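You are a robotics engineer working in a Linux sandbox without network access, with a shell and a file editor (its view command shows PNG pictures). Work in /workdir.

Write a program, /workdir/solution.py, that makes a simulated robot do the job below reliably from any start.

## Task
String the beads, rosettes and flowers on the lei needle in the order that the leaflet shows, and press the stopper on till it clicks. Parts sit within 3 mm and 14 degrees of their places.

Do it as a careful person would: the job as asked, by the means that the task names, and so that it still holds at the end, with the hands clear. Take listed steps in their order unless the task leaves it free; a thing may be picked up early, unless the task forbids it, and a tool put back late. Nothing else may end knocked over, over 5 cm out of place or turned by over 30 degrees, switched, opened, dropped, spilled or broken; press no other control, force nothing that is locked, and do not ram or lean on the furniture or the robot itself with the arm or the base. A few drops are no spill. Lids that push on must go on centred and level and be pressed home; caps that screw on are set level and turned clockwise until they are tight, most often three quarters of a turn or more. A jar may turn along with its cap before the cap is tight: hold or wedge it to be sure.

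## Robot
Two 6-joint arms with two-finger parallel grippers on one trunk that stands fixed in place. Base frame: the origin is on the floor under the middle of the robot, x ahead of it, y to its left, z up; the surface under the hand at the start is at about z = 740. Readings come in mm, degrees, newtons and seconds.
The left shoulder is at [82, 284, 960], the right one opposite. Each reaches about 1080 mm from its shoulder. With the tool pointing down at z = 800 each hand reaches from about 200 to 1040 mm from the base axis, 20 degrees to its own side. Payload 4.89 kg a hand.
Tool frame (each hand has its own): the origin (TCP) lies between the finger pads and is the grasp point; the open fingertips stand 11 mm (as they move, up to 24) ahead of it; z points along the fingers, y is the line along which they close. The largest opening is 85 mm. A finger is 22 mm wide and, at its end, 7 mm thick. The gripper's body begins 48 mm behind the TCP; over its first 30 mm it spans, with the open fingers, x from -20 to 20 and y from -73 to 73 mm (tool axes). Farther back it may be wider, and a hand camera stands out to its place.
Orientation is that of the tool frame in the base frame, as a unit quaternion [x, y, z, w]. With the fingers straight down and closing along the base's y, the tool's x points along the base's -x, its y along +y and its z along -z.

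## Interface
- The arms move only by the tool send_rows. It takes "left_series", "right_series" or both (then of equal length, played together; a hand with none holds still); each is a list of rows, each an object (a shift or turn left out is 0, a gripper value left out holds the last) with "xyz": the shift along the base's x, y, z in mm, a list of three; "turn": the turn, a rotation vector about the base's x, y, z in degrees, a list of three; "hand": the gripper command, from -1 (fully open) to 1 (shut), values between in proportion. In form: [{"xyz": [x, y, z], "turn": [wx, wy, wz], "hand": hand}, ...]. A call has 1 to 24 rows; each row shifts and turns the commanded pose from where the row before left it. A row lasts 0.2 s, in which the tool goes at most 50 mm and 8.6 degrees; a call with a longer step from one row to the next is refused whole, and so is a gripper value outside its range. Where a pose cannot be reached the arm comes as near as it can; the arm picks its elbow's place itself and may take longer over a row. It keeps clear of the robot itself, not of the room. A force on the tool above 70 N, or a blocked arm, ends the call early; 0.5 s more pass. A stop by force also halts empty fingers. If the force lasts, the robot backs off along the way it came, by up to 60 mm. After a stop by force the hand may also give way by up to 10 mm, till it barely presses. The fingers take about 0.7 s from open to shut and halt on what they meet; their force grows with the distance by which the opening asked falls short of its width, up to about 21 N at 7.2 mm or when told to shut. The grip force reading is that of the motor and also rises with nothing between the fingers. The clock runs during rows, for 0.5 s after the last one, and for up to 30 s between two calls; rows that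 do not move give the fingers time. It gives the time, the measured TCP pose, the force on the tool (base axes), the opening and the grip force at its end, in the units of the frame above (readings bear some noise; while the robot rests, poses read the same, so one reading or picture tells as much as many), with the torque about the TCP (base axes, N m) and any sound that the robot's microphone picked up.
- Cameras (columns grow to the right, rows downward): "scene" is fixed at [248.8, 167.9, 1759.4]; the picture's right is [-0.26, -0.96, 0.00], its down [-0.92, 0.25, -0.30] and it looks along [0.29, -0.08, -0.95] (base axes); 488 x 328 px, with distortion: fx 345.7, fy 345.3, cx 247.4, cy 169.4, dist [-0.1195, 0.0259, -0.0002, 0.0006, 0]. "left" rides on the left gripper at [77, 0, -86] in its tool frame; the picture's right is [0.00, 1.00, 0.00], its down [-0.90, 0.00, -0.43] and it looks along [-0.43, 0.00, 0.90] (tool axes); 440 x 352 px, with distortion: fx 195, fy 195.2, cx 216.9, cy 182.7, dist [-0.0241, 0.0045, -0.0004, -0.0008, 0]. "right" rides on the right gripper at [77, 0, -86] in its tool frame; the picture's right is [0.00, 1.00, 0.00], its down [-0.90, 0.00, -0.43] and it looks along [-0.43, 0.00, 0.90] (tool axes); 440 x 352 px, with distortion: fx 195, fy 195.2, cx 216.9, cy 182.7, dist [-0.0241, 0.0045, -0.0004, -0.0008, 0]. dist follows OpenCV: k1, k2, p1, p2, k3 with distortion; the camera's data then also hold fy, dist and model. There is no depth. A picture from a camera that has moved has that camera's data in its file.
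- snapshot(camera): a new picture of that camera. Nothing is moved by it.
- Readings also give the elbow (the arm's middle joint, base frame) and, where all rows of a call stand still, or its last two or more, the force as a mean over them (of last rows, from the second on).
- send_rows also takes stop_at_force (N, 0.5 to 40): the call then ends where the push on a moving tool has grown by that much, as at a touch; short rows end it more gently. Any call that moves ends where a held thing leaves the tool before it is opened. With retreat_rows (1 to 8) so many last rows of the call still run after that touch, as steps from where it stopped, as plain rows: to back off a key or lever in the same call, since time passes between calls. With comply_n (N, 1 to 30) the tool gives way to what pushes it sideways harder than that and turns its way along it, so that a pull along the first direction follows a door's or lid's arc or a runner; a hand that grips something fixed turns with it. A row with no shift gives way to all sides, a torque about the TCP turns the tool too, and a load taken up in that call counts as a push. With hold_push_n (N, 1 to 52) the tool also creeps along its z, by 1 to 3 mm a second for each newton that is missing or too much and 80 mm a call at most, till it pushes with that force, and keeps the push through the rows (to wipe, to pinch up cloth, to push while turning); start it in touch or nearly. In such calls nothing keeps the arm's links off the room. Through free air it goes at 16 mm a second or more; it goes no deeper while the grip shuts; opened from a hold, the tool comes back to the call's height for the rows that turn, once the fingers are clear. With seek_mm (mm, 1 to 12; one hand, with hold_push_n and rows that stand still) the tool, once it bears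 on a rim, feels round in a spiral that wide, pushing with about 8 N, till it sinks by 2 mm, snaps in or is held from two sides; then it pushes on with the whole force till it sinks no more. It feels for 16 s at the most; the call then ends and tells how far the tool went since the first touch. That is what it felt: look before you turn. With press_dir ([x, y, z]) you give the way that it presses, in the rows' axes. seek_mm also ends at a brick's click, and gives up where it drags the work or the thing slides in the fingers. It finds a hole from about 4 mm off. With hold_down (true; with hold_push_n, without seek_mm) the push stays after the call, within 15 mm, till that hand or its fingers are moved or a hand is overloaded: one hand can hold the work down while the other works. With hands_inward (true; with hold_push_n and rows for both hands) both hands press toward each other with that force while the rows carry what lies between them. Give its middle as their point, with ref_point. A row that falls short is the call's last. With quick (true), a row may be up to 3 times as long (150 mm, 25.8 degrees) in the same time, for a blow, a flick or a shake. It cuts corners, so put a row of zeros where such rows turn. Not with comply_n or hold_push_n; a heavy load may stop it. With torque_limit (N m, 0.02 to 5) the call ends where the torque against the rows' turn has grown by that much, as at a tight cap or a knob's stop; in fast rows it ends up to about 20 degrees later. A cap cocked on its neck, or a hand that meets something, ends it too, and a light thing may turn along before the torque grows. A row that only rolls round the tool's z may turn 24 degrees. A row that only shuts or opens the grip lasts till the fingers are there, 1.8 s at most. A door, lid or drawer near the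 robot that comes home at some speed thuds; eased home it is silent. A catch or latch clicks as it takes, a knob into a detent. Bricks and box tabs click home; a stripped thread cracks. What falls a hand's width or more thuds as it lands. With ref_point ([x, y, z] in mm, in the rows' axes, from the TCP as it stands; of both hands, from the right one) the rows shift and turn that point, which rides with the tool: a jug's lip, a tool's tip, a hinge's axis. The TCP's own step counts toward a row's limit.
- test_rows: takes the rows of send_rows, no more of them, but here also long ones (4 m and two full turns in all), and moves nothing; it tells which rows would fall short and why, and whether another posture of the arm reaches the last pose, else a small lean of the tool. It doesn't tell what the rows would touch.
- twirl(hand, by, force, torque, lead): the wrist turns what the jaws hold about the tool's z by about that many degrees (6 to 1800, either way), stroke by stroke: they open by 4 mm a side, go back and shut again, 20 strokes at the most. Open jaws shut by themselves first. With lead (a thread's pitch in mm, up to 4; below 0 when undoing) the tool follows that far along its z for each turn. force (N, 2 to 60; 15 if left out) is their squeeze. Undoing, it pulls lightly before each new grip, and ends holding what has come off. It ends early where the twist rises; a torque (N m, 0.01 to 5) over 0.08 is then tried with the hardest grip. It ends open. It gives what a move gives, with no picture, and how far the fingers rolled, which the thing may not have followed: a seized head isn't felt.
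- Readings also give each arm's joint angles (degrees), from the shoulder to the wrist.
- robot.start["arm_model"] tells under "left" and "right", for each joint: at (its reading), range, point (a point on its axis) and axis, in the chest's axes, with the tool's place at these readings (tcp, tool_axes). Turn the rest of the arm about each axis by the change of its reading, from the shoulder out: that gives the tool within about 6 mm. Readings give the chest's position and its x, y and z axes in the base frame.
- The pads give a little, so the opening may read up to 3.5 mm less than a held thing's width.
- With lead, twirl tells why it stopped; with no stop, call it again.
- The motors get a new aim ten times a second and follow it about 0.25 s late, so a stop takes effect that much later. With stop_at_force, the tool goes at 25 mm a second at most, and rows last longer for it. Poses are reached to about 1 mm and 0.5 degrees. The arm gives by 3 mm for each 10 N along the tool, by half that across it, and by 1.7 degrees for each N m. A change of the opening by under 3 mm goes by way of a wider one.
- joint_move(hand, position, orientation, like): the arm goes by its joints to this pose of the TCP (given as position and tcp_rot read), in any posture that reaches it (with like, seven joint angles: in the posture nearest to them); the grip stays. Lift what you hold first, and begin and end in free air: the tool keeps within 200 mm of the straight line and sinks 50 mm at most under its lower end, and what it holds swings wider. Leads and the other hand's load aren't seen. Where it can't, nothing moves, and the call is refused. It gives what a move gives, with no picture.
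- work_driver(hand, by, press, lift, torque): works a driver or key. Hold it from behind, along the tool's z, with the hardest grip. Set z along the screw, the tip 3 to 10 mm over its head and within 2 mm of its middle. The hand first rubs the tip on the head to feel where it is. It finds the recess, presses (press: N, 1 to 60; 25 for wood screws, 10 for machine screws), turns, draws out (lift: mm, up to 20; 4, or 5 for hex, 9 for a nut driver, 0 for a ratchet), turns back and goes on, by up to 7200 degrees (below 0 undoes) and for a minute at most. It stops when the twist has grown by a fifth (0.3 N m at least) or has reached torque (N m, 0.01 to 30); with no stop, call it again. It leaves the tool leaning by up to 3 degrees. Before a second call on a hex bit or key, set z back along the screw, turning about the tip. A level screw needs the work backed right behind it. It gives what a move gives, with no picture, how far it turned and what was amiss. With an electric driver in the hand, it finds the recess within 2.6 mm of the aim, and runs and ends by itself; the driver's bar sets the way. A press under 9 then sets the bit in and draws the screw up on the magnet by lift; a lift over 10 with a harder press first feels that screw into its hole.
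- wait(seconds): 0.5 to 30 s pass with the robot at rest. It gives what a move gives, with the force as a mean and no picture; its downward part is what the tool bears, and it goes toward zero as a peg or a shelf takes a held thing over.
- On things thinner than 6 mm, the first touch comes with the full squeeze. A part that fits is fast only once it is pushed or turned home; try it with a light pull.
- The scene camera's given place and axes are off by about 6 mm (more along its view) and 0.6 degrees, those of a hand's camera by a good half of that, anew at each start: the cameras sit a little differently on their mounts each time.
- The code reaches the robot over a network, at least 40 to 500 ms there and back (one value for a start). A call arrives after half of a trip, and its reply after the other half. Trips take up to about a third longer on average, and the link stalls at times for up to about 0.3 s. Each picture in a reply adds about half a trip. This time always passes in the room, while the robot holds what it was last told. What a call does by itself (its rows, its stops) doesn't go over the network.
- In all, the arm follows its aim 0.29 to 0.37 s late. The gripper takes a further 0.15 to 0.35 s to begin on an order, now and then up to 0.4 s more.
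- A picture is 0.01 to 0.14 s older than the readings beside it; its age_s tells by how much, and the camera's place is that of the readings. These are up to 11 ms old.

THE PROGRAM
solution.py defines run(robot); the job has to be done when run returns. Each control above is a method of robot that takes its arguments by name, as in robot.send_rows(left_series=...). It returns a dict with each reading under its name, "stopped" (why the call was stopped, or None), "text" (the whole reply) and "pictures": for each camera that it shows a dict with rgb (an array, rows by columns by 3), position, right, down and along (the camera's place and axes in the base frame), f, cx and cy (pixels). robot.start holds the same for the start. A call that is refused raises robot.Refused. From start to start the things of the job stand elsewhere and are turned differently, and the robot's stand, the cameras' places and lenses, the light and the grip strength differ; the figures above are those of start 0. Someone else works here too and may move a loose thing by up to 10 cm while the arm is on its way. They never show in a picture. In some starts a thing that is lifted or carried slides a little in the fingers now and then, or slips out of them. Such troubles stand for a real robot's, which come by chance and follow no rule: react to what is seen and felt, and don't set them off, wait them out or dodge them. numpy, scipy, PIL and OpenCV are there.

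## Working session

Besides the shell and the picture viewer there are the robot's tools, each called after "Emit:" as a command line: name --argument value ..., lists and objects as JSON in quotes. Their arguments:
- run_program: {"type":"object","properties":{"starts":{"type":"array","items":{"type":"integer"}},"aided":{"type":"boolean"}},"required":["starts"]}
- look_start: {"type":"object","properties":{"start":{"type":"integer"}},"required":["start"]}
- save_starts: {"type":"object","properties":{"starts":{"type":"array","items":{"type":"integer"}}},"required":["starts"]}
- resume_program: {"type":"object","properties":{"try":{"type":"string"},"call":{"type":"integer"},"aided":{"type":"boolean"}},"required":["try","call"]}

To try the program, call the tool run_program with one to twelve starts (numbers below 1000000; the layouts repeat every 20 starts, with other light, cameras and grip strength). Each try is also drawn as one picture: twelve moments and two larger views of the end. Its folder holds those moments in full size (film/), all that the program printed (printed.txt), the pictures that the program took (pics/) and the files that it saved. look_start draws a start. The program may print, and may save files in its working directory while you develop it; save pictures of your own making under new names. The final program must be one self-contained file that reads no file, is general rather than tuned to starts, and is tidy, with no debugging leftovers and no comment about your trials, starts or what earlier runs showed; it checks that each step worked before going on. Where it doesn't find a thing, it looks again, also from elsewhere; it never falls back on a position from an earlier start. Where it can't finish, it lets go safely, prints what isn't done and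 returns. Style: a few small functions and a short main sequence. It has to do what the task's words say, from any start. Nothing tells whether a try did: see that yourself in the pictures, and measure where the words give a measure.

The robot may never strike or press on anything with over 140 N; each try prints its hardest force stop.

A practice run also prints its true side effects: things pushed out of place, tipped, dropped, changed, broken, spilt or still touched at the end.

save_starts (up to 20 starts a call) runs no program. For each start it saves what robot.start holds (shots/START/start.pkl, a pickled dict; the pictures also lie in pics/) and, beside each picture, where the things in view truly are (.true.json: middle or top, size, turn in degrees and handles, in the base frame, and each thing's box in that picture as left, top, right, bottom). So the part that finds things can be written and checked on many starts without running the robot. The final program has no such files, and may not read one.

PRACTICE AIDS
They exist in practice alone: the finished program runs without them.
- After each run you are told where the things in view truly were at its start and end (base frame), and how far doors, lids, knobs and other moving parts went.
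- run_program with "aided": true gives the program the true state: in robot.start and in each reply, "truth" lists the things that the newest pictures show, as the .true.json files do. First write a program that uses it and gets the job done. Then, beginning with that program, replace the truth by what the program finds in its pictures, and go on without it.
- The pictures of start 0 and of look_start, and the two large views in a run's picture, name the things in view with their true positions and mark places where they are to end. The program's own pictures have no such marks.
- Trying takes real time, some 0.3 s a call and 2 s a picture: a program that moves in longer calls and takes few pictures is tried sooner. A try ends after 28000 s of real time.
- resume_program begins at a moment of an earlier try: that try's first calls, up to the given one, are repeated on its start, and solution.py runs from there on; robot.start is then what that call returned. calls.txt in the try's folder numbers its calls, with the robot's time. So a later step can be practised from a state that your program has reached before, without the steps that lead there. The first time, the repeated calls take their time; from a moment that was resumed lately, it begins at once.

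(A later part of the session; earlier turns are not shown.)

```bash
cd /workdir; cat dev/base.py; cat dev/see.py
```

```text
"""Strings a lei strand: beads, rosettes and flowers onto an upright needle, then the stopper.

Lengths are in mm and angles in degrees, in the base frame unless a name says otherwise.
"""
import re
from dataclasses import dataclass, field
from functools import cache
from itertools import islice, product

import cv2
import numpy as np
from scipy.optimize import least_squares
from scipy.spatial.transform import Rotation

UP = np.array([0.0, 0.0, 1.0])
CAMERA = np.array([77.0, 0.0, -86.0])  # the hand camera in the tool frame
GLINT = cv2.getStructuringElement(cv2.MORPH_ELLIPSE, (7, 7))
RANDOM = np.random.default_rng(0)


class Trouble(Exception):
    """A step could not be done."""


# ---------------------------------------------------------------- geometry

def unit(v):
    return v / np.maximum(np.linalg.norm(v, axis=-1, keepdims=True), 1e-9)


def distance(a, b):
    return np.linalg.norm(np.subtract(a, b), axis=-1)


def heading(angle):
    """Level unit vectors at these angles from the base's x."""
    angle = np.radians(angle)
    return np.stack([np.cos(angle), np.sin(angle), np.zeros_like(angle)], -1)


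def wrap(angle, period=360.0):
    return (angle + period / 2) % period - period / 2


def at_height(point, z):
    return np.array([point[0], point[1], z], float)


def about_z(angle):
    return Rotation.from_euler("z", angle, degrees=True)


def attitude(yaw, pitch=0.0):
    """Fingers down with the camera behind them; pitch swings the fingertips forward."""
    return Rotation.from_euler("ZY", [yaw, 180.0 - pitch], degrees=True)


def grid(centre, half_x, half_y, step):
    """A level grid of points; rows run along x and columns along y."""
    x, y = np.meshgrid(np.arange(-half_x, half_x + step / 2, step),
                       np.arange(-half_y, half_y + step / 2, step), indexing="ij")
    return np.stack([x, y, np.zeros_like(x)], -1) + centre


def fingertip(width):
    """How far the fingertips stand ahead of the TCP at this opening."""
    return np.sqrt(57.0 ** 2 - (width / 2 - 5.2) ** 2) - 33.0


# ---------------------------------------------------------------- pictures

class View:
    """A picture with its camera; mount is the correction (shift, turn) in the camera's axes."""

    def __init__(self, picture, mount=np.zeros(6), width=None, cast=np.zeros(2)):
        self.picture, self.cast, self.maps = picture, cast, {}
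        self.matrix = np.array([[picture["f"], 0, picture["cx"] - 0.5],
                                [0, picture["fy"], picture["cy"] - 0.5], [0, 0, 1]])
        self.dist = np.array(picture["dist"], float)
        colour = np.log(picture["rgb"].astype(np.float32) + 12)
        self.light, self.hue = colour.mean(2), colour[..., ::2] - colour[..., 1:2]
        self.matt = cv2.morphologyEx(self.light, cv2.MORPH_OPEN, GLINT)  # the light without small glints
        self.unhidden = self.beside_gripper(width)
        self.remount(mount)

    def remount(self, mount):
        axes = Rotation.from_matrix(np.array([self.picture[k] for k in ("right", "down", "along")]).T)
        self.eye = self.picture["position"] + axes.apply(mount[:3])
        self.axes = (axes * Rotation.from_rotvec(mount[3:], degrees=True)).as_matrix()

    def project(self, points):
        local = (points - self.eye) @ self.axes
        x, y = np.moveaxis(local[..., :2] / np.maximum(local[..., 2:], 1e-3), -1, 0)
        k1, k2, p1, p2, k3 = self.dist
        r = np.minimum(x * x + y * y, 3.0)
        gain = 1 + r * (k1 + r * (k2 + r * k3))
        bent = np.stack([x * gain + 2 * p1 * x * y + p2 * (r + 2 * x * x),
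                         y * gain + 2 * p2 * x * y + p1 * (r + 2 * y * y)], -1)
        return bent * np.diag(self.matrix)[:2] + self.matrix[:2, 2]

    def rays(self, pixels):
        flat = cv2.undistortPoints(np.reshape(pixels, (-1, 1, 2)), self.matrix, self.dist)[:, 0]
        return unit(np.c_[flat, np.ones(len(flat))]) @ self.axes.T

    def apart(self, a, b):
        """The distance between two points across the line of sight."""
        return np.linalg.norm(np.cross(a - b, unit(self.eye - b)))

    def sample(self, image, points):
        """The image's values where a two-dimensional array of points shows."""
        pixels = np.clip(self.project(points), -9, 999).astype(np.float32)
        return cv2.remap(image, pixels, None, cv2.INTER_LINEAR, borderMode=cv2.BORDER_REPLICATE)

    def beside_gripper(self, width):
        """1 where the picture shows the room, 0 where it may show the gripper."""
        mask = np.zeros(self.light.shape, np.float32)
        mask[3:-3, 3:-3] = 1
        if width is not None:
            gap, tip = width * 0.72 - 9, 203 + (85 - width) * -0.22
            side = np.array([(230, 262), (gap + 55, tip), (gap, tip), (gap, 290), (0, 290), (0, 360), (230, 360)])
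            for sign in (1, -1):
                cv2.fillPoly(mask, [np.int32(side * (sign, 1) + (self.matrix[0, 2], 0))], 0)
        return mask


def track_texture(views, centre):
    """Pairs of views with the pixels at which both show the same spots near the table."""
    ground, maps, pairs = grid(centre, 250, 250, 1.0), [], []
    for view in views:
        grey = view.sample(view.light, ground)
        grey = cv2.GaussianBlur(grey, (0, 0), 1) - cv2.GaussianBlur(grey, (0, 0), 8)
        usable = cv2.erode(np.uint8(view.sample(view.unhidden, ground)), np.ones((21, 21)))
        maps.append((view, np.uint8(128 + 127 * np.tanh(5 * grey)), usable))
    for i, (first, a, usable_a) in enumerate(maps):
        for second, b, usable_b in maps[:i]:
            p = cv2.goodFeaturesToTrack(a, 250, 0.01, 8, mask=usable_a & usable_b, blockSize=7)
            if p is None:
                continue
            q = cv2.calcOpticalFlowPyrLK(a, b, p, None, winSize=(17, 17))[0]
            back = cv2.calcOpticalFlowPyrLK(b, a, q, None, winSize=(17, 17))[0]
            good = (np.linalg.norm(back - p, axis=2) < 0.3) & (np.linalg.norm(q - p, axis=2) < 25)
            if good.sum() >= 10:
                p, q = (ground[0, 0] + np.c_[spots[good][:, ::-1], np.zeros(good.sum())] for spots in (p, q))
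                pairs.append((first, second, first.project(p), second.project(q)))
    return pairs


def calibrate(views, centre):
    """The camera's mount that makes the views agree, and the table's height as they show it."""
    def misses(mount):
        for view in views:
            view.remount(mount)
        out = []
        for a, b, p, q in pairs:
            u, w, base = a.rays(p), b.rays(q), unit(b.eye - a.eye)
            m, n = np.cross(base, u), np.cross(base, w)
            out.append(a.matrix[0, 0] * np.sum(m * w, 1) / np.sqrt(np.sum(m * m + n * n, 1)))
        return np.concatenate(out)

    mount = np.zeros(6)
    for softness in (1.0, 0.15):
        pairs = track_texture(views, centre)
        if len(pairs) < 6:
            raise Trouble("the views show too little to calibrate a hand camera")
        mount = least_squares(misses, mount, loss="cauchy", f_scale=softness).x
    if np.median(np.abs(misses(mount))) > 0.4:
        raise Trouble("a hand camera's views do not agree")
    heights = []
    for a, b, p, q in pairs:
        u, w = a.rays(p), b.rays(q)
        n = np.cross(u, w)
        heights.extend(a.eye[2] + u[:, 2] * np.sum(np.cross(b.eye - a.eye, w) * n, 1) / np.sum(n * n, 1))
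    levels = np.arange(-6, 6, 0.1) + centre[2]
    support = [np.sum(np.exp(-((np.array(heights) - z) / 0.7) ** 2)
                      + np.exp(-((np.array(heights) - z - 10.0) / 0.7) ** 2)) for z in levels]
    return mount, levels[np.argmax(support)]


# ---------------------------------------------------------------- the things of the job

def circle(radius, count=24):
    return radius * heading(np.arange(count) * 360.0 / count)


def rectangle(half_x, half_y):
    corners = np.array([(1, -1, 0), (1, 1, 0), (-1, 1, 0), (-1, -1, 0)]) * (half_x, half_y, 0)
    return np.concatenate([np.linspace(a, b, 12, endpoint=False) for a, b in zip(corners, np.roll(corners, -1, 0))])


def flower_outline():
    half = np.array([(6.2, 6.2, 0), (9, 8.1, 0), (12, 8.6, 0), (15, 7.7, 0), (18, 5.2, 0), (21.5, 0, 0)])
    petal = np.vstack([half * (1, -1, 1), half[-2:0:-1]])
    return np.vstack([about_z(angle).apply(petal) for angle in (0, 90, 180, 270)])


@cache
def loop_ends(outside):
    """Points so far outside the ends of a rosette's six blue loops."""
    end = heading(np.linspace(-60, 60, 5)) * (10.3 + outside, 4.1 + outside, 0)
    return np.vstack([about_z(angle + side).apply(end + (middle, 0, 0))
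                      for angle, middle in ((-33, 15.7), (0, 17.7), (33, 15.7)) for side in (0, 180)])


@dataclass(frozen=True, eq=False)
class Kind:
    """What a thing looks like: a plate with an outline, or a round body with a profile."""
    name: str
    hue: tuple  # log(red / green) and log(blue / green), beside the grey boards
    radius: float  # of the patch that has this hue
    height: float
    outline: np.ndarray = None
    profile: np.ndarray = None  # (radius, height) pairs
    width: float = 0.0  # in the grip
    pale: float = 0.0  # how much being brighter than its ground tells
    bore: bool = True
    narrow: int = 45  # a plate is narrowest across this yaw,
    period: int = 90  # and looks the same again after this turn

    @property
    def flat(self):
        return self.outline is not None

    @property
    def extent(self):
        return max(self.width * 0.68, self.radius)


BEAD = np.array([(np.sqrt(81 - z * z), z) for z in np.linspace(-7, 7, 15)])
GLASS = Kind("glass bead", (-0.42, -0.06), 8, 14, profile=BEAD, width=17.2)
PEARL = Kind("pearl bead", (0.05, -0.10), 8, 14, profile=BEAD, width=17.2, pale=0.3)
STOPPER = Kind("stopper", (0.20, -1.15), 8, 20, width=16.2, bore=False,
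               profile=np.array([(8, -10), (8, 2.5), (7.1, 6.3), (5.1, 10)]))
ROSETTE = Kind("rosette", (0.07, 0.70), 7, 6, circle(7.4), width=41.2, narrow=0, period=180)
PURPLE = Kind("purple flower", (0.45, 0.49), 17, 5, flower_outline(), width=32.6)
BLUE = Kind("blue flower", (-0.32, 0.17), 17, 5, flower_outline(), width=32.6)
PINK = Kind("pink flower", (0.52, 0.15), 17, 5, flower_outline(), width=32.6)
PEG = Kind("peg", (0.16, -0.28), 6, 6)
BRASS = Kind("collar", (0.15, -0.55), 7, 0)
DISC = Kind("needle stand", (-0.39, -0.09), 42, 10, circle(42, 72), pale=0.5, bore=False)
MAT = Kind("mat", (-0.48, -0.27), 60, 0, rectangle(125, 60), bore=False)
FELT = Kind("board", (0.0, 0.0), 120, 0, rectangle(122, 124), bore=False)
PAPER = Kind("leaflet", (-0.05, 0.05), 30, 0, rectangle(155, 210), bore=False)


@dataclass(eq=False)
class Thing:
    kind: Kind
    centre: np.ndarray
    turn: Rotation = field(default_factory=Rotation.identity)
    score: float = 0.0

    @property
    def axis(self):
        return self.turn.apply(UP)

    @property
    def yaw(self):
        x, y, _ = self.turn.apply((1, 0, 0))
        return np.degrees(np.arctan2(y, x))


def likeness(view, kind):
    """A picture that is the brighter, the more a pixel looks like this kind of thing."""
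    if kind not in view.maps:
        hue = np.array(kind.hue)
        eased = np.eye(2) - np.outer(unit(hue), hue) / (0.25 + np.linalg.norm(hue))  # gloss and shade dull a hue
        unlike = np.linalg.norm((view.hue - view.cast - hue) @ eased, axis=2)
        view.maps = {kind: np.float32(kind.pale * view.light - unlike)}
    return view.maps[kind]


def median_over(views, ground, picture_of):
    """The median of what the views show at these points; NaN where none shows them."""
    stack = np.array([picture_of(view) for view in views])
    stack[np.array([view.sample(view.unhidden, ground) < 0.99 for view in views])] = np.nan
    stack.sort(axis=0)
    middle = np.maximum(np.isfinite(stack).sum(0) - 1, 0) // 2
    return np.take_along_axis(stack, middle[None], 0)[0]


def standing_out(view, kind, ground):
    """How much a patch of this kind's hue and size stands out at each point of the ground grid."""
    step = ground[1, 0, 0] - ground[0, 0, 0]
    size, margin = kind.radius / step, 0.8 * min(kind.radius, 11) / step

    def on_ring(picture, radius):
        smooth = cv2.GaussianBlur(picture, (0, 0), 0.4 * margin)
        return np.array([np.roll(smooth, shift, (0, 1)) for shift in np.int32(np.round(circle(radius, 8)[:, :2]))])

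    like, hue = view.sample(likeness(view, kind), ground), view.sample(view.hue, ground)
    lead = on_ring(like, size - margin).mean(0) - np.sort(on_ring(like, size + margin), 0)[-3:].mean(0)
    off = np.linalg.norm(on_ring(hue, size - margin).mean(0) - np.float32(view.cast + kind.hue), axis=2)
    return lead * np.exp(-(off / (0.1 + 0.3 * np.linalg.norm(kind.hue))) ** 2)


def spots(views, kind, middle):
    """Places round the middle of the table where a thing of this kind seems to lie, best first."""
    grounds = [grid(middle + height * UP, 300, 520, 2) for height in ((9, 21) if kind.flat else (12,))]
    scores = np.nan_to_num([median_over(views, ground, lambda view: standing_out(view, kind, ground))
                            for ground in grounds])
    best_near = cv2.dilate(scores.max(0), np.ones((int(1.5 * kind.radius) | 1,) * 2))
    found = [Thing(kind, grounds[level][i, j].copy(), score=scores[level, i, j])
             for level, i, j in np.argwhere((scores >= best_near) & (scores > 0.01))]
    return sorted(found, key=lambda thing: -thing.score)


def silhouette(kind, centres, turns, eye):
    """Points, outward normals and weights along the edge seen from the eye, for many poses."""
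    sight = unit(centres.mean(0) - eye)
    axes, centres = turns[:, None, :, 2], centres[:, None]
    if kind.flat:
        corners = kind.outline @ turns.transpose(0, 2, 1)
        side = np.roll(corners, -1, 1) - corners
        points, facing = centres + corners + side / 2, np.sign(np.sum(axes * (eye - centres), 2, keepdims=True))
        outward = facing * np.cross(side, unit(eye - points))
        face = np.sign(np.sum(outward * axes, 2, keepdims=True))
        return points + face * axes * kind.height / 2, unit(outward), np.linalg.norm(outward, axis=2)
    across = unit(np.cross(sight, (0, 1, 0.01)))
    ways = circle(1.0, 20)[:, :2] @ np.array([across, np.cross(sight, across)])
    along = np.sum(ways * axes, 2, keepdims=True)
    radius, height = kind.profile.T
    outermost = np.argmax(radius * np.sqrt(np.maximum(1 - along ** 2, 0)) + height * along, 2)[..., None]
    corners = centres + radius[outermost] * unit(ways - along * axes) + height[outermost] * axes
    side = np.roll(corners, -1, 1) - corners
    normals = np.tile(unit(ways + np.roll(ways, -1, 0)), (2, 1))
    weights = np.tile(np.linalg.norm(np.cross(side, sight), axis=2), 2)
    return np.concatenate([corners + 0.25 * side, corners + 0.75 * side], 1), normals, weights


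def contrast(view, picture, inner, outer, soft):
    step = view.sample(picture, inner) - view.sample(picture, outer)
    return step / (np.abs(step) + soft)


def agreement(view, kind, centres, turns, reach):
    """How well each pose explains the view: by its edge, its dark bore and a rosette's blue loops."""
    points, normals, weights = silhouette(kind, centres, turns, view.eye)
    edge = contrast(view, likeness(view, kind), points - reach * normals, points + reach * normals, 0.08)
    score = np.sum(edge * weights, 1) / np.sum(weights, 1)
    place = lambda local: centres[:, None] + local @ turns.transpose(0, 2, 1)
    if kind.bore:
        facing = np.sum(turns[:, :, 2] * unit(view.eye - centres), 1)
        mouth = np.sign(facing)[:, None, None] * turns[:, None, :, 2] * (kind.height / 2 - 0.5)
        light, by_chance = (view.matt, 0.35) if kind is GLASS else (view.light, 0.15)  # glints mimic a bore's rim
        dark = contrast(view, light, place(circle(4.0, 10)) + mouth, place(circle(1.3, 10)) + mouth, 0.25)
        score += 0.6 * np.clip(2 * np.abs(facing) - 0.4, 0, 1) * (dark.mean(1) - by_chance)
    if kind is ROSETTE:
        score += 1.5 * contrast(view, view.hue[..., 1], place(loop_ends(0)), place(loop_ends(2.5)), 0.15).mean(1)
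    return score


def fit(views, guess, shift, turn, finest=0.7):
    """The pose that best explains the views, sought within about this shift and turn of the guess."""
    centres, turns = guess.centre[None], Rotation.concatenate([guess.turn])
    for scale in 0.72 ** np.arange(15):
        parents = RANDOM.integers(len(centres), size=500 if scale > 0.5 else 200)
        noise = RANDOM.normal(size=(2, len(parents), 3)) * scale * 0.6
        centres = centres[parents] + noise[0] * shift
        turns = Rotation.from_rotvec(noise[1] * turn, degrees=True) * turns[parents]
        reach = np.clip(0.7 * scale * np.max(shift), finest, 0.5 * guess.kind.radius)
        scores = np.array([agreement(view, guess.kind, centres, turns.as_matrix(), reach) for view in views])
        best = np.argsort(-scores.sum(0))[:len(parents) // 10]
        centres, turns = centres[best], turns[best]
    return Thing(guess.kind, centres[0], turns[0], scores[:, best[0]])


def fit_part(views, guess, shift, turn):
    """Like fit; as a flat part looks much the same at several turns about its axis, it then tries them all."""
    part = fit(views, guess, shift, turn)
    if not part.kind.flat:
        return part
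    turns = part.turn * about_z(np.arange(0, part.kind.period, 1.5)[:, None])
    centres = np.tile(part.centre, (len(turns), 1))
    scores = sum(agreement(view, part.kind, centres, turns.as_matrix(), 1.0) for view in views)
    part.turn = turns[np.argmax(scores)]
    return fit(views, part, np.minimum(shift, 2), np.minimum(turn, 5))


def is_still_there(view, thing, within):
    again = fit([view], thing, (within, within, 0), (0, 0, 0))
    return again.score[0] > 0.25 and view.apart(again.centre, thing.centre) < within
```

```bash
cd /workdir; sed -n 1,380p dev/act.py
```

```text
# ---------------------------------------------------------------- arms

def hand_boxes(opening, shut_to=None, held=None):
    """Boxes (low corner, high corner) in the tool frame round the hand, its closing fingers and its load."""
    shut_to = opening if shut_to is None else shut_to
    tip, inner, outer = fingertip(shut_to), shut_to / 2, opening / 2
    finger = np.array([[(-11, inner, tip - 12), (11, outer + 7.5, tip)],
                       [(-11, inner, tip - 36), (11, outer + 15, tip - 12)]])
    boxes = [*finger, *np.sort(finger * (1, -1, 1), axis=1),
             [(-20, -min(outer + 34, 75), -40), (20, min(outer + 34, 75), tip - 36)],
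             [(-21, -74, -80), (21, 74, -35)],
             [(-45, -60, -170), (45, 60, -78)],
             [(-65, -65, -310), (65, 65, -170)],
             [(30, -24, -140), (112, 24, -70)]]
    if held:
        size = held.kind.extent * np.sqrt(np.abs(1 - held.axis ** 2)) + held.kind.height / 2 * np.abs(held.axis)
        boxes.append([held.centre - size, held.centre + size])
    return np.array(boxes)


def gaps(points, boxes):
    """The distance of each point from the nearest box; below 0 inside it."""
    beyond = np.maximum(boxes[:, :1] - points, points - boxes[:, 1:])
    return np.min(np.linalg.norm(np.maximum(beyond, 0), axis=2) + np.minimum(beyond.max(2), 0), axis=0)


def pose_with(local, at, yaw, pitch=0.0):
    """The pose (x, y, z, yaw, pitch) that puts this point of the tool frame at that place."""
    return np.r_[at - attitude(yaw, pitch).apply(local), yaw, pitch]


def shifted(pose, by):
    return pose + np.r_[by, 0, 0]


def backed_off(pose, by=32.0):
    return shifted(pose, -by * attitude(*pose[3:]).apply(UP))


def cut_short(reply):
    return bool(reply["stopped"]) or "out of reach" in reply["text"]


class Arm:
    """One arm: its readings, the pose that it was last told, its camera and what it holds."""

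    def __init__(self, robot, name):
        self.robot, self.name, self.side = robot, name, 1 if name == "left" else -1
        self.base = np.array([60.0, 420.0 * self.side, 960.0])
        self.reply, self.mount, self.cast = robot.start, np.zeros(6), np.array([0.0, 0.05])
        self.aim, self.opening, self.held, self.clicked = self.pose, 85.0, None, False

    @property
    def position(self):
        return np.array(self.reply[f"{self.name}_position"], float)

    @property
    def turn(self):
        return Rotation.from_quat(self.reply[f"{self.name}_tcp_rot"])

    @property
    def width(self):
        return self.reply[f"{self.name}_grip_width"]

    @property
    def load(self):
        return -self.reply[f"{self.name}_contact_force"][2]

    @property
    def pose(self):
        _, across, fingers = self.turn.as_matrix().T
        yaw = np.degrees(np.arctan2(-across[0], across[1]))
        return np.r_[self.position, yaw, np.degrees(np.arctan2(fingers @ heading(yaw), -fingers[2]))]

    def reach_left(self, pose):
        """How much farther the arm could stretch or fold in this pose."""
        fingers = attitude(*pose[3:]).apply(UP)
        wrist = pose[:3] - 242 * fingers - self.base
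        link = 100 * unit(np.array([-fingers[2], fingers[:2] @ unit(wrist[:2])]))
        span = np.hypot(np.sqrt(max(wrist[:2] @ wrist[:2] - 131 ** 2, 0)) - link[0], wrist[2] - link[1])
        return min(814 - span, span - 140)

    def rows_to(self, pose, step=45.0):
        change = pose - self.aim
        count = int(np.ceil(max(np.linalg.norm(change[:3]) / step, np.linalg.norm(change[3:]) / 8.4, 0.1)))
        turns = [attitude(*between[3:]) for between in np.linspace(self.aim, pose, count + 1)]
        self.aim = pose
        return [{"xyz": (change[:3] / count).tolist(), "turn": (after * before.inv()).as_rotvec(degrees=True).tolist()}
                for before, after in zip(turns, turns[1:])]

    def hand_row(self, opening):
        self.opening = min(opening, 85.0)
        return {"hand": 1 - 2 * self.opening / 85}

    def send(self, rows, **options):
        """Plays the rows; False if the arm was stopped or fell short."""
        for first in range(0, len(rows), 24):
            self.reply = self.robot.send_rows(**{f"{self.name}_series": rows[first:first + 24]}, **options)
            self.clicked |= bool(re.search(r"heard:.*\bsnap\b", self.reply["text"]))
            if cut_short(self.reply):
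                self.aim = self.pose
            if self.held and self.width < 6:
                kind, self.held = self.held.kind, None
                self.grip(30.0)
                raise Trouble(f"the {kind.name} has slipped out of the fingers")
            if cut_short(self.reply):
                return False
        return True

    def move(self, pose, step=45.0, **options):
        return self.send(self.rows_to(pose, step) + [{}], **options)

    def grip(self, opening):
        self.send([self.hand_row(opening), {}])

    def release(self):
        self.held = None
        self.grip(self.width + 12)

    def trim(self, within):
        """Takes out what the readings still show of a miss."""
        for _ in range(4):
            miss = self.aim[:3] - self.position
            twist = (attitude(*self.aim[3:]) * self.turn.inv()).as_rotvec(degrees=True)
            if np.linalg.norm(miss[:2]) < within and abs(miss[2]) < 1 and np.linalg.norm(twist) < 1:
                return
            self.send([{"xyz": np.clip(miss, -20, 20).tolist(), "turn": np.clip(twist, -4, 4).tolist()}, {}])

    def look(self):
        return View(self.robot.snapshot(camera=self.name)["pictures"][self.name], self.mount, self.width, self.cast)

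    def to_base(self, thing):
        return Thing(thing.kind, self.position + self.turn.apply(thing.centre), self.turn * thing.turn)

    def to_tool(self, thing):
        return Thing(thing.kind, self.turn.inv().apply(thing.centre - self.position), self.turn.inv() * thing.turn)


def move_both(left, right, poses):
    """Moves both arms at once with open hands."""
    series = [left.rows_to(poses[0]), right.rows_to(poses[1])]
    count = max(map(len, series)) + 1
    for arm, rows in zip((left, right), series):
        rows[0].update(arm.hand_row(85.0))
        rows += [{}] * (count - len(rows))
    for first in range(0, count, 24):
        left.reply = right.reply = left.robot.send_rows(left_series=series[0][first:first + 24],
                                                        right_series=series[1][first:first + 24])
        if cut_short(left.reply):
            left.aim, right.aim = left.pose, right.pose
            return


# ---------------------------------------------------------------- the bench

STRAND = [(GLASS, 0), (ROSETTE, -90), (PURPLE, -90), (PEARL, 0), (ROSETTE, -45), (BLUE, -45),
          (GLASS, 0), (ROSETTE, 0), (PINK, 0), (PEARL, 0), (ROSETTE, 45), (PURPLE, 45),
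          (GLASS, 0), (STOPPER, 0)]  # the leaflet's order from the bottom up, each with its yaw on the mat
COLLAR, TIP = 29.0, 156.0  # the needle's free length begins and ends so far above the table
HIGH_LOOKS = [(10, 170, 280, 0, 25), (60, 170, 210, 0, 0), (70, 330, 210, 0, -5),
              (-50, 330, 210, 20, -25), (-70, 200, 220, 0, -15)]  # poses of the left hand from the mat
LOW_LOOKS = [(-10, 230, 130, -50, -20), (-40, 290, 140, -85, 10), (-40, 250, 150, -20, 20), (-30, 200, 130, 60, 0)]
LATTICE = np.array(list(product((0, 0.5, 1), repeat=3)))


class Bench:
    """The table as the hand cameras show it, and the ways across it."""

    def __init__(self, robot):
        self.arms = [Arm(robot, "left"), Arm(robot, "right")]
        self.table, self.middle, self.stand, self.mat, self.leaflet = 740.0, None, None, None, None
        self.plates, self.loose, self.strung = [], [], []
        self.false_spots, self.failed_grips = [], []

    @property
    def tip(self):
        return at_height(self.stand.centre, self.table + TIP)

    @property
    def stack_top(self):
        return self.table + COLLAR + sum(kind.height for kind in self.strung)

    def look_with_both(self, poses, origin, attempt=0):
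        """Each arm's views from these poses, mirrored for the right one; each attempt stands elsewhere."""
        views, origin = [[], []], origin + (-45 * (attempt % 3), 0, 25 * (attempt % 2))
        for pose in poses:
            move_both(*self.arms, [shifted(np.multiply(pose, (1, side, 1, side, 1)), origin) for side in (1, -1)])
            for arm, own in zip(self.arms, views):
                own.append(arm.look())
        return views

    def find_mat(self):
        ground = grid(np.array([700.0, 0.0, self.table]), 400, 500, 5)
        for pose in ((520, 200, 310, 0, 0), (440, 330, 380, 0, 10), (600, 150, 330, 0, -10)):
            green = [(view.sample(view.hue, ground)[..., 0] < -0.25) & (view.sample(view.unhidden, ground) > 0.99)
                     for view in sum(self.look_with_both([pose], self.table * UP), [])]
            cover = cv2.blur(np.float32(np.any(green, axis=0)), (25, 51))
            if cover.max() > 0.55:
                return ground[cover > 0.95 * cover.max()].mean(0)
        raise Trouble("the needle stand's mat is not in sight")

    def first_look(self, attempt):
        """Finds the kit, each camera's mount and colour cast, the table's height and all the parts."""
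        self.middle, levels = self.find_mat(), []
        views = self.look_with_both(LOW_LOOKS + HIGH_LOOKS, self.middle, attempt)
        for arm, own in zip(self.arms, views):
            felt = grid(self.middle + (0, 203 * arm.side, 10), 100, 100, 5)
            arm.mount, level = calibrate(own, at_height(felt.mean((0, 1)), self.table))
            arm.cast = np.nanmedian(median_over(own, felt, lambda view: view.sample(view.hue, felt)), (0, 1))
            levels.append(level)
            for view in own:
                view.cast = arm.cast
        self.table = self.middle[2] = np.mean(levels)
        self.find_furnishings(views[0][len(LOW_LOOKS):] + views[1][len(LOW_LOOKS):])
        self.find_loose(sum(views, []))

    def look_again(self, attempt):
        views = sum(self.look_with_both(HIGH_LOOKS, self.middle, attempt), [])
        self.find_furnishings(views)
        self.find_loose(views)

    def find_stand(self, views):
        """Places the stand by the rim of its foot, wherever it is near the mat."""
        places = grid(self.middle + 11 * UP, 160, 200, 5).reshape(-1, 3)
        level = np.tile(np.eye(3), (len(places), 1, 1))
        guess = places[np.argmax(sum(agreement(view, DISC, places, level, 4) for view in views))]
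        stand = fit(views, Thing(DISC, guess), (6, 6, 0), (0, 0, 0))
        if np.sort(stand.score)[-2] < 0.25:
            raise Trouble("the needle stand is not in sight")
        self.stand = stand

    def find_furnishings(self, views):
        """Places the stand, and the leaflet, the mat and the boards with their half sizes."""
        self.find_stand(views)
        leaning = Thing(PAPER, self.middle + (252, 0, 134), Rotation.from_euler("y", -60, degrees=True))
        self.leaflet = fit(views, leaning, (30, 150, 0), (0, 0, 8), 2)
        self.mat = fit(views, Thing(MAT, self.middle + 3 * UP), (110, 110, 0), (0, 0, 30), 2)
        if self.mat.score.mean() < 0.3:
            raise Trouble("the mat's edges are not in sight")
        self.plates = [(self.leaflet, (158, 216, 3)), (self.mat, (125, 60, 0))]
        for side in (1, -1):
            board = fit(views, Thing(FELT, self.middle + (0, 203 * side, 10)), (110, 110, 0), (0, 0, 30), 2)
            self.plates.append((board, (126, 128.5, 0)))

    def find_loose(self, views):
        """Places the pegs and as many parts of each kind as are still to be strung."""
        self.loose, wanted = [], [kind for kind, _ in STRAND[len(self.strung):]] + 14 * [PEG]
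        for kind in dict.fromkeys(wanted):
            found = [thing for thing in spots(views, kind, self.middle) if self.plausible(thing)]
            found.sort(key=lambda thing: sum(distance(thing.centre, place) < 15 for place in self.false_spots))
            self.loose += found[:wanted.count(kind)]

    def plausible(self, thing):
        """Whether a spot is clear enough, and neither a print on the leaflet nor on the needle."""
        _, along, out = self.leaflet.turn.inv().apply(at_height(thing.centre, self.table) - self.leaflet.centre)
        printed = out < 2 and abs(along) < 215 - 0.6 * out
        clear = thing.score > (0.04 if thing.kind is PEG else 0.02)
        return clear and not printed and distance(thing.centre[:2], self.tip[:2]) > 25

    def obstacles(self):
        """Balls (x, y, z, radius) that stand for the needle, its stand and load, loose things and plates' edges."""
        foot = at_height(self.tip, self.table)
        balls = [(*foot + z * UP, 7) for z in np.arange(20, TIP + 1, 4)]
        balls += [(*foot + point + 12 * UP, 4) for point in np.vstack([circle(39, 36), circle(28, 18), circle(15, 9)])]
        balls += [(*at_height(foot + point, z), 5) for point in circle(25, 16)
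                  for z in np.arange(self.stack_top, self.table + COLLAR + 14, -9)]
        balls += [(*thing.centre, thing.kind.extent) for thing in self.loose]
        balls += [(*plate.centre + point, 0) for plate, (x, y, _) in self.plates
                  for point in plate.turn.apply(rectangle(x, y))]
        return np.array(balls)

    def room(self, arm, boxes):
        """A function that tells how far a pose keeps these boxes from everything, and from the end of the reach."""
        balls = self.obstacles()
        skin = (boxes[:, :1] + LATTICE * (boxes[:, 1:] - boxes[:, :1])).reshape(-1, 3)

        def room_at(pose):
            turn = attitude(*pose[3:]).as_matrix()
            points = pose[:3] + skin @ turn.T
            free = [arm.reach_left(pose), points[:, 2].min() - self.table,
                    np.min(gaps((balls[:, :3] - pose[:3]) @ turn, boxes) - balls[:, 3])]
            for plate, (x, y, z) in self.plates:
                slab = np.array([[(-x, -y, -80), (x, y, z)]])
                free.append(gaps((points - plate.centre) @ plate.turn.as_matrix(), slab).min())
            return min(free)
        return room_at

    def go(self, arm, goal, opening=None):
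        """Takes the hand to the goal by the lowest way that is free."""
        opening = arm.opening if opening is None else opening
        room = self.room(arm, hand_boxes(max(opening, arm.width), arm.width if arm.held else 0, arm.held))
        ends = [(end[:3], room(end)) for end in (arm.aim, goal)]

        def lifted(pose, height, back):
            return shifted(pose, max(height - pose[2], 0) * UP + back * unit(at_height(arm.base - pose[:3], 0)))

        def shortfall(route):
            legs = [np.linspace(a, b, 2 + int(distance(a, b) / 12)) for a, b in zip([arm.aim] + route, route)]
            return max(min(10, *(free + 0.15 * distance(pose[:3], end) for end, free in ends)) - room(pose)
                       for pose in np.vstack(legs))

        routes = [[goal]] + [[lifted(arm.aim, height, back), lifted(goal, height, back), goal]
                             for height in self.table + np.array([100, 205, 250]) for back in (0, 30, 70)]
        route = next((route for route in routes if shortfall(route) < 1), None) or min(routes, key=shortfall)
        rows = [row for pose in route for row in arm.rows_to(pose, 30.0 if arm.held else 45.0) + [{}]]
        rows[0].update(arm.hand_row(opening))
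        if not arm.send(rows):
            raise Trouble(f"the {arm.name} hand was held up on its way")

    def park(self, arm):
        goal = np.array([self.middle[0] - 110, 400 * arm.side, self.table + 230, -45 * arm.side, 0])
        if distance(goal, arm.aim) > 20:
            self.go(arm, goal)

    def arm_for(self, thing):
        """The arm that best reaches both the thing and the needle; the other one makes way."""
        over_needle = np.r_[self.tip + 44 * UP, 0, 0]
        other, arm = sorted(self.arms,
                            key=lambda arm: min(arm.reach_left(over_needle), 20) - distance(thing.centre, arm.base))
        self.park(other)
        return arm


# ---------------------------------------------------------------- fetching a part

PITCHES = np.arange(-60, 31, 5)
PITCHED = np.array([attitude(0, pitch).as_matrix() for pitch in PITCHES])
ON_EDGE = Rotation.from_euler("x", 90, degrees=True)
SLANT = 25  # at this pitch the needle passes beside the gripper's body, so a part can be taken right down


def tilt(kind, axis):
    """The angle by which a part with this axis is off standing; only the stopper has a right way up."""
    return np.degrees(np.arccos(np.clip(axis[..., 2] if kind is STOPPER else np.abs(axis[..., 2]), -1, 1)))


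def righting(kind, axis):
    """The pitch that best stands up a part with this axis in the tool frame, and how awkward that is."""
    cost = tilt(kind, PITCHED @ axis) + 0.2 * np.abs(PITCHES)
    return PITCHES[np.argmin(cost)], cost.min()


def viewpoints(bench, arm, point):
    """Free poses from which the hand's camera sees the point, each from as new a side as is handy."""
    room, balls = bench.room(arm, hand_boxes(85, 0)), bench.obstacles()
    offsets, options, taken = balls[:, :3] - point, [], []
    for yaw, pitch, ahead, aside in product(range(-120, 121, 30), (0, 20, 40), (0.03, 0.42), (0, 0.56, -0.56)):
        sight = np.array([-ahead, aside, 1])
        back = -attitude(yaw, pitch).apply(unit(sight))
        along = offsets @ back
        clear = (np.linalg.norm(offsets - along[:, None] * back, axis=1) - balls[:, 3])[along > 14].min(initial=12)
        for depth in (130, 155, 190, 240):
            if room(pose := pose_with(CAMERA + depth * sight, point, yaw, pitch)) > 10:
                options.append((0.6 * depth + 0.25 * abs(yaw) + 0.8 * pitch - 8 * clear, pose, back))
                break

    def cost(option):
        alike = [max(55 - np.degrees(np.arccos(min(option[2] @ back, 1))), 0) for back in taken]
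        return option[0] + 0.2 * abs(option[1][3] - arm.aim[3]) + 0.04 * np.sum(np.square(alike))

    while options:
        options.sort(key=cost)
        _, pose, back = options.pop(0)
        taken.append(back)
        yield pose
    raise Trouble("there is no way to look closely at a part")


def best_tilted(bench, views, standing):
    """The best fit of the part as it may lean or lie or, being flat, stand on its edge."""
    kind = standing.kind
    fits = [fit_part(views, standing, (3, 3, 3), 25 if kind.flat else 150) for _ in range(3)]
    if kind.flat:
        centre, on_edge = at_height(standing.centre, bench.table + 5 + kind.width / 2), ON_EDGE * about_z(kind.narrow)
        fits += [fit(views, Thing(kind, centre, about_z(yaw) * on_edge), (20, 20, 6), (0, 0, 40))
                 for yaw in (0, 45, 90, 135)]
    return max(fits, key=lambda part: part.score.sum())
```

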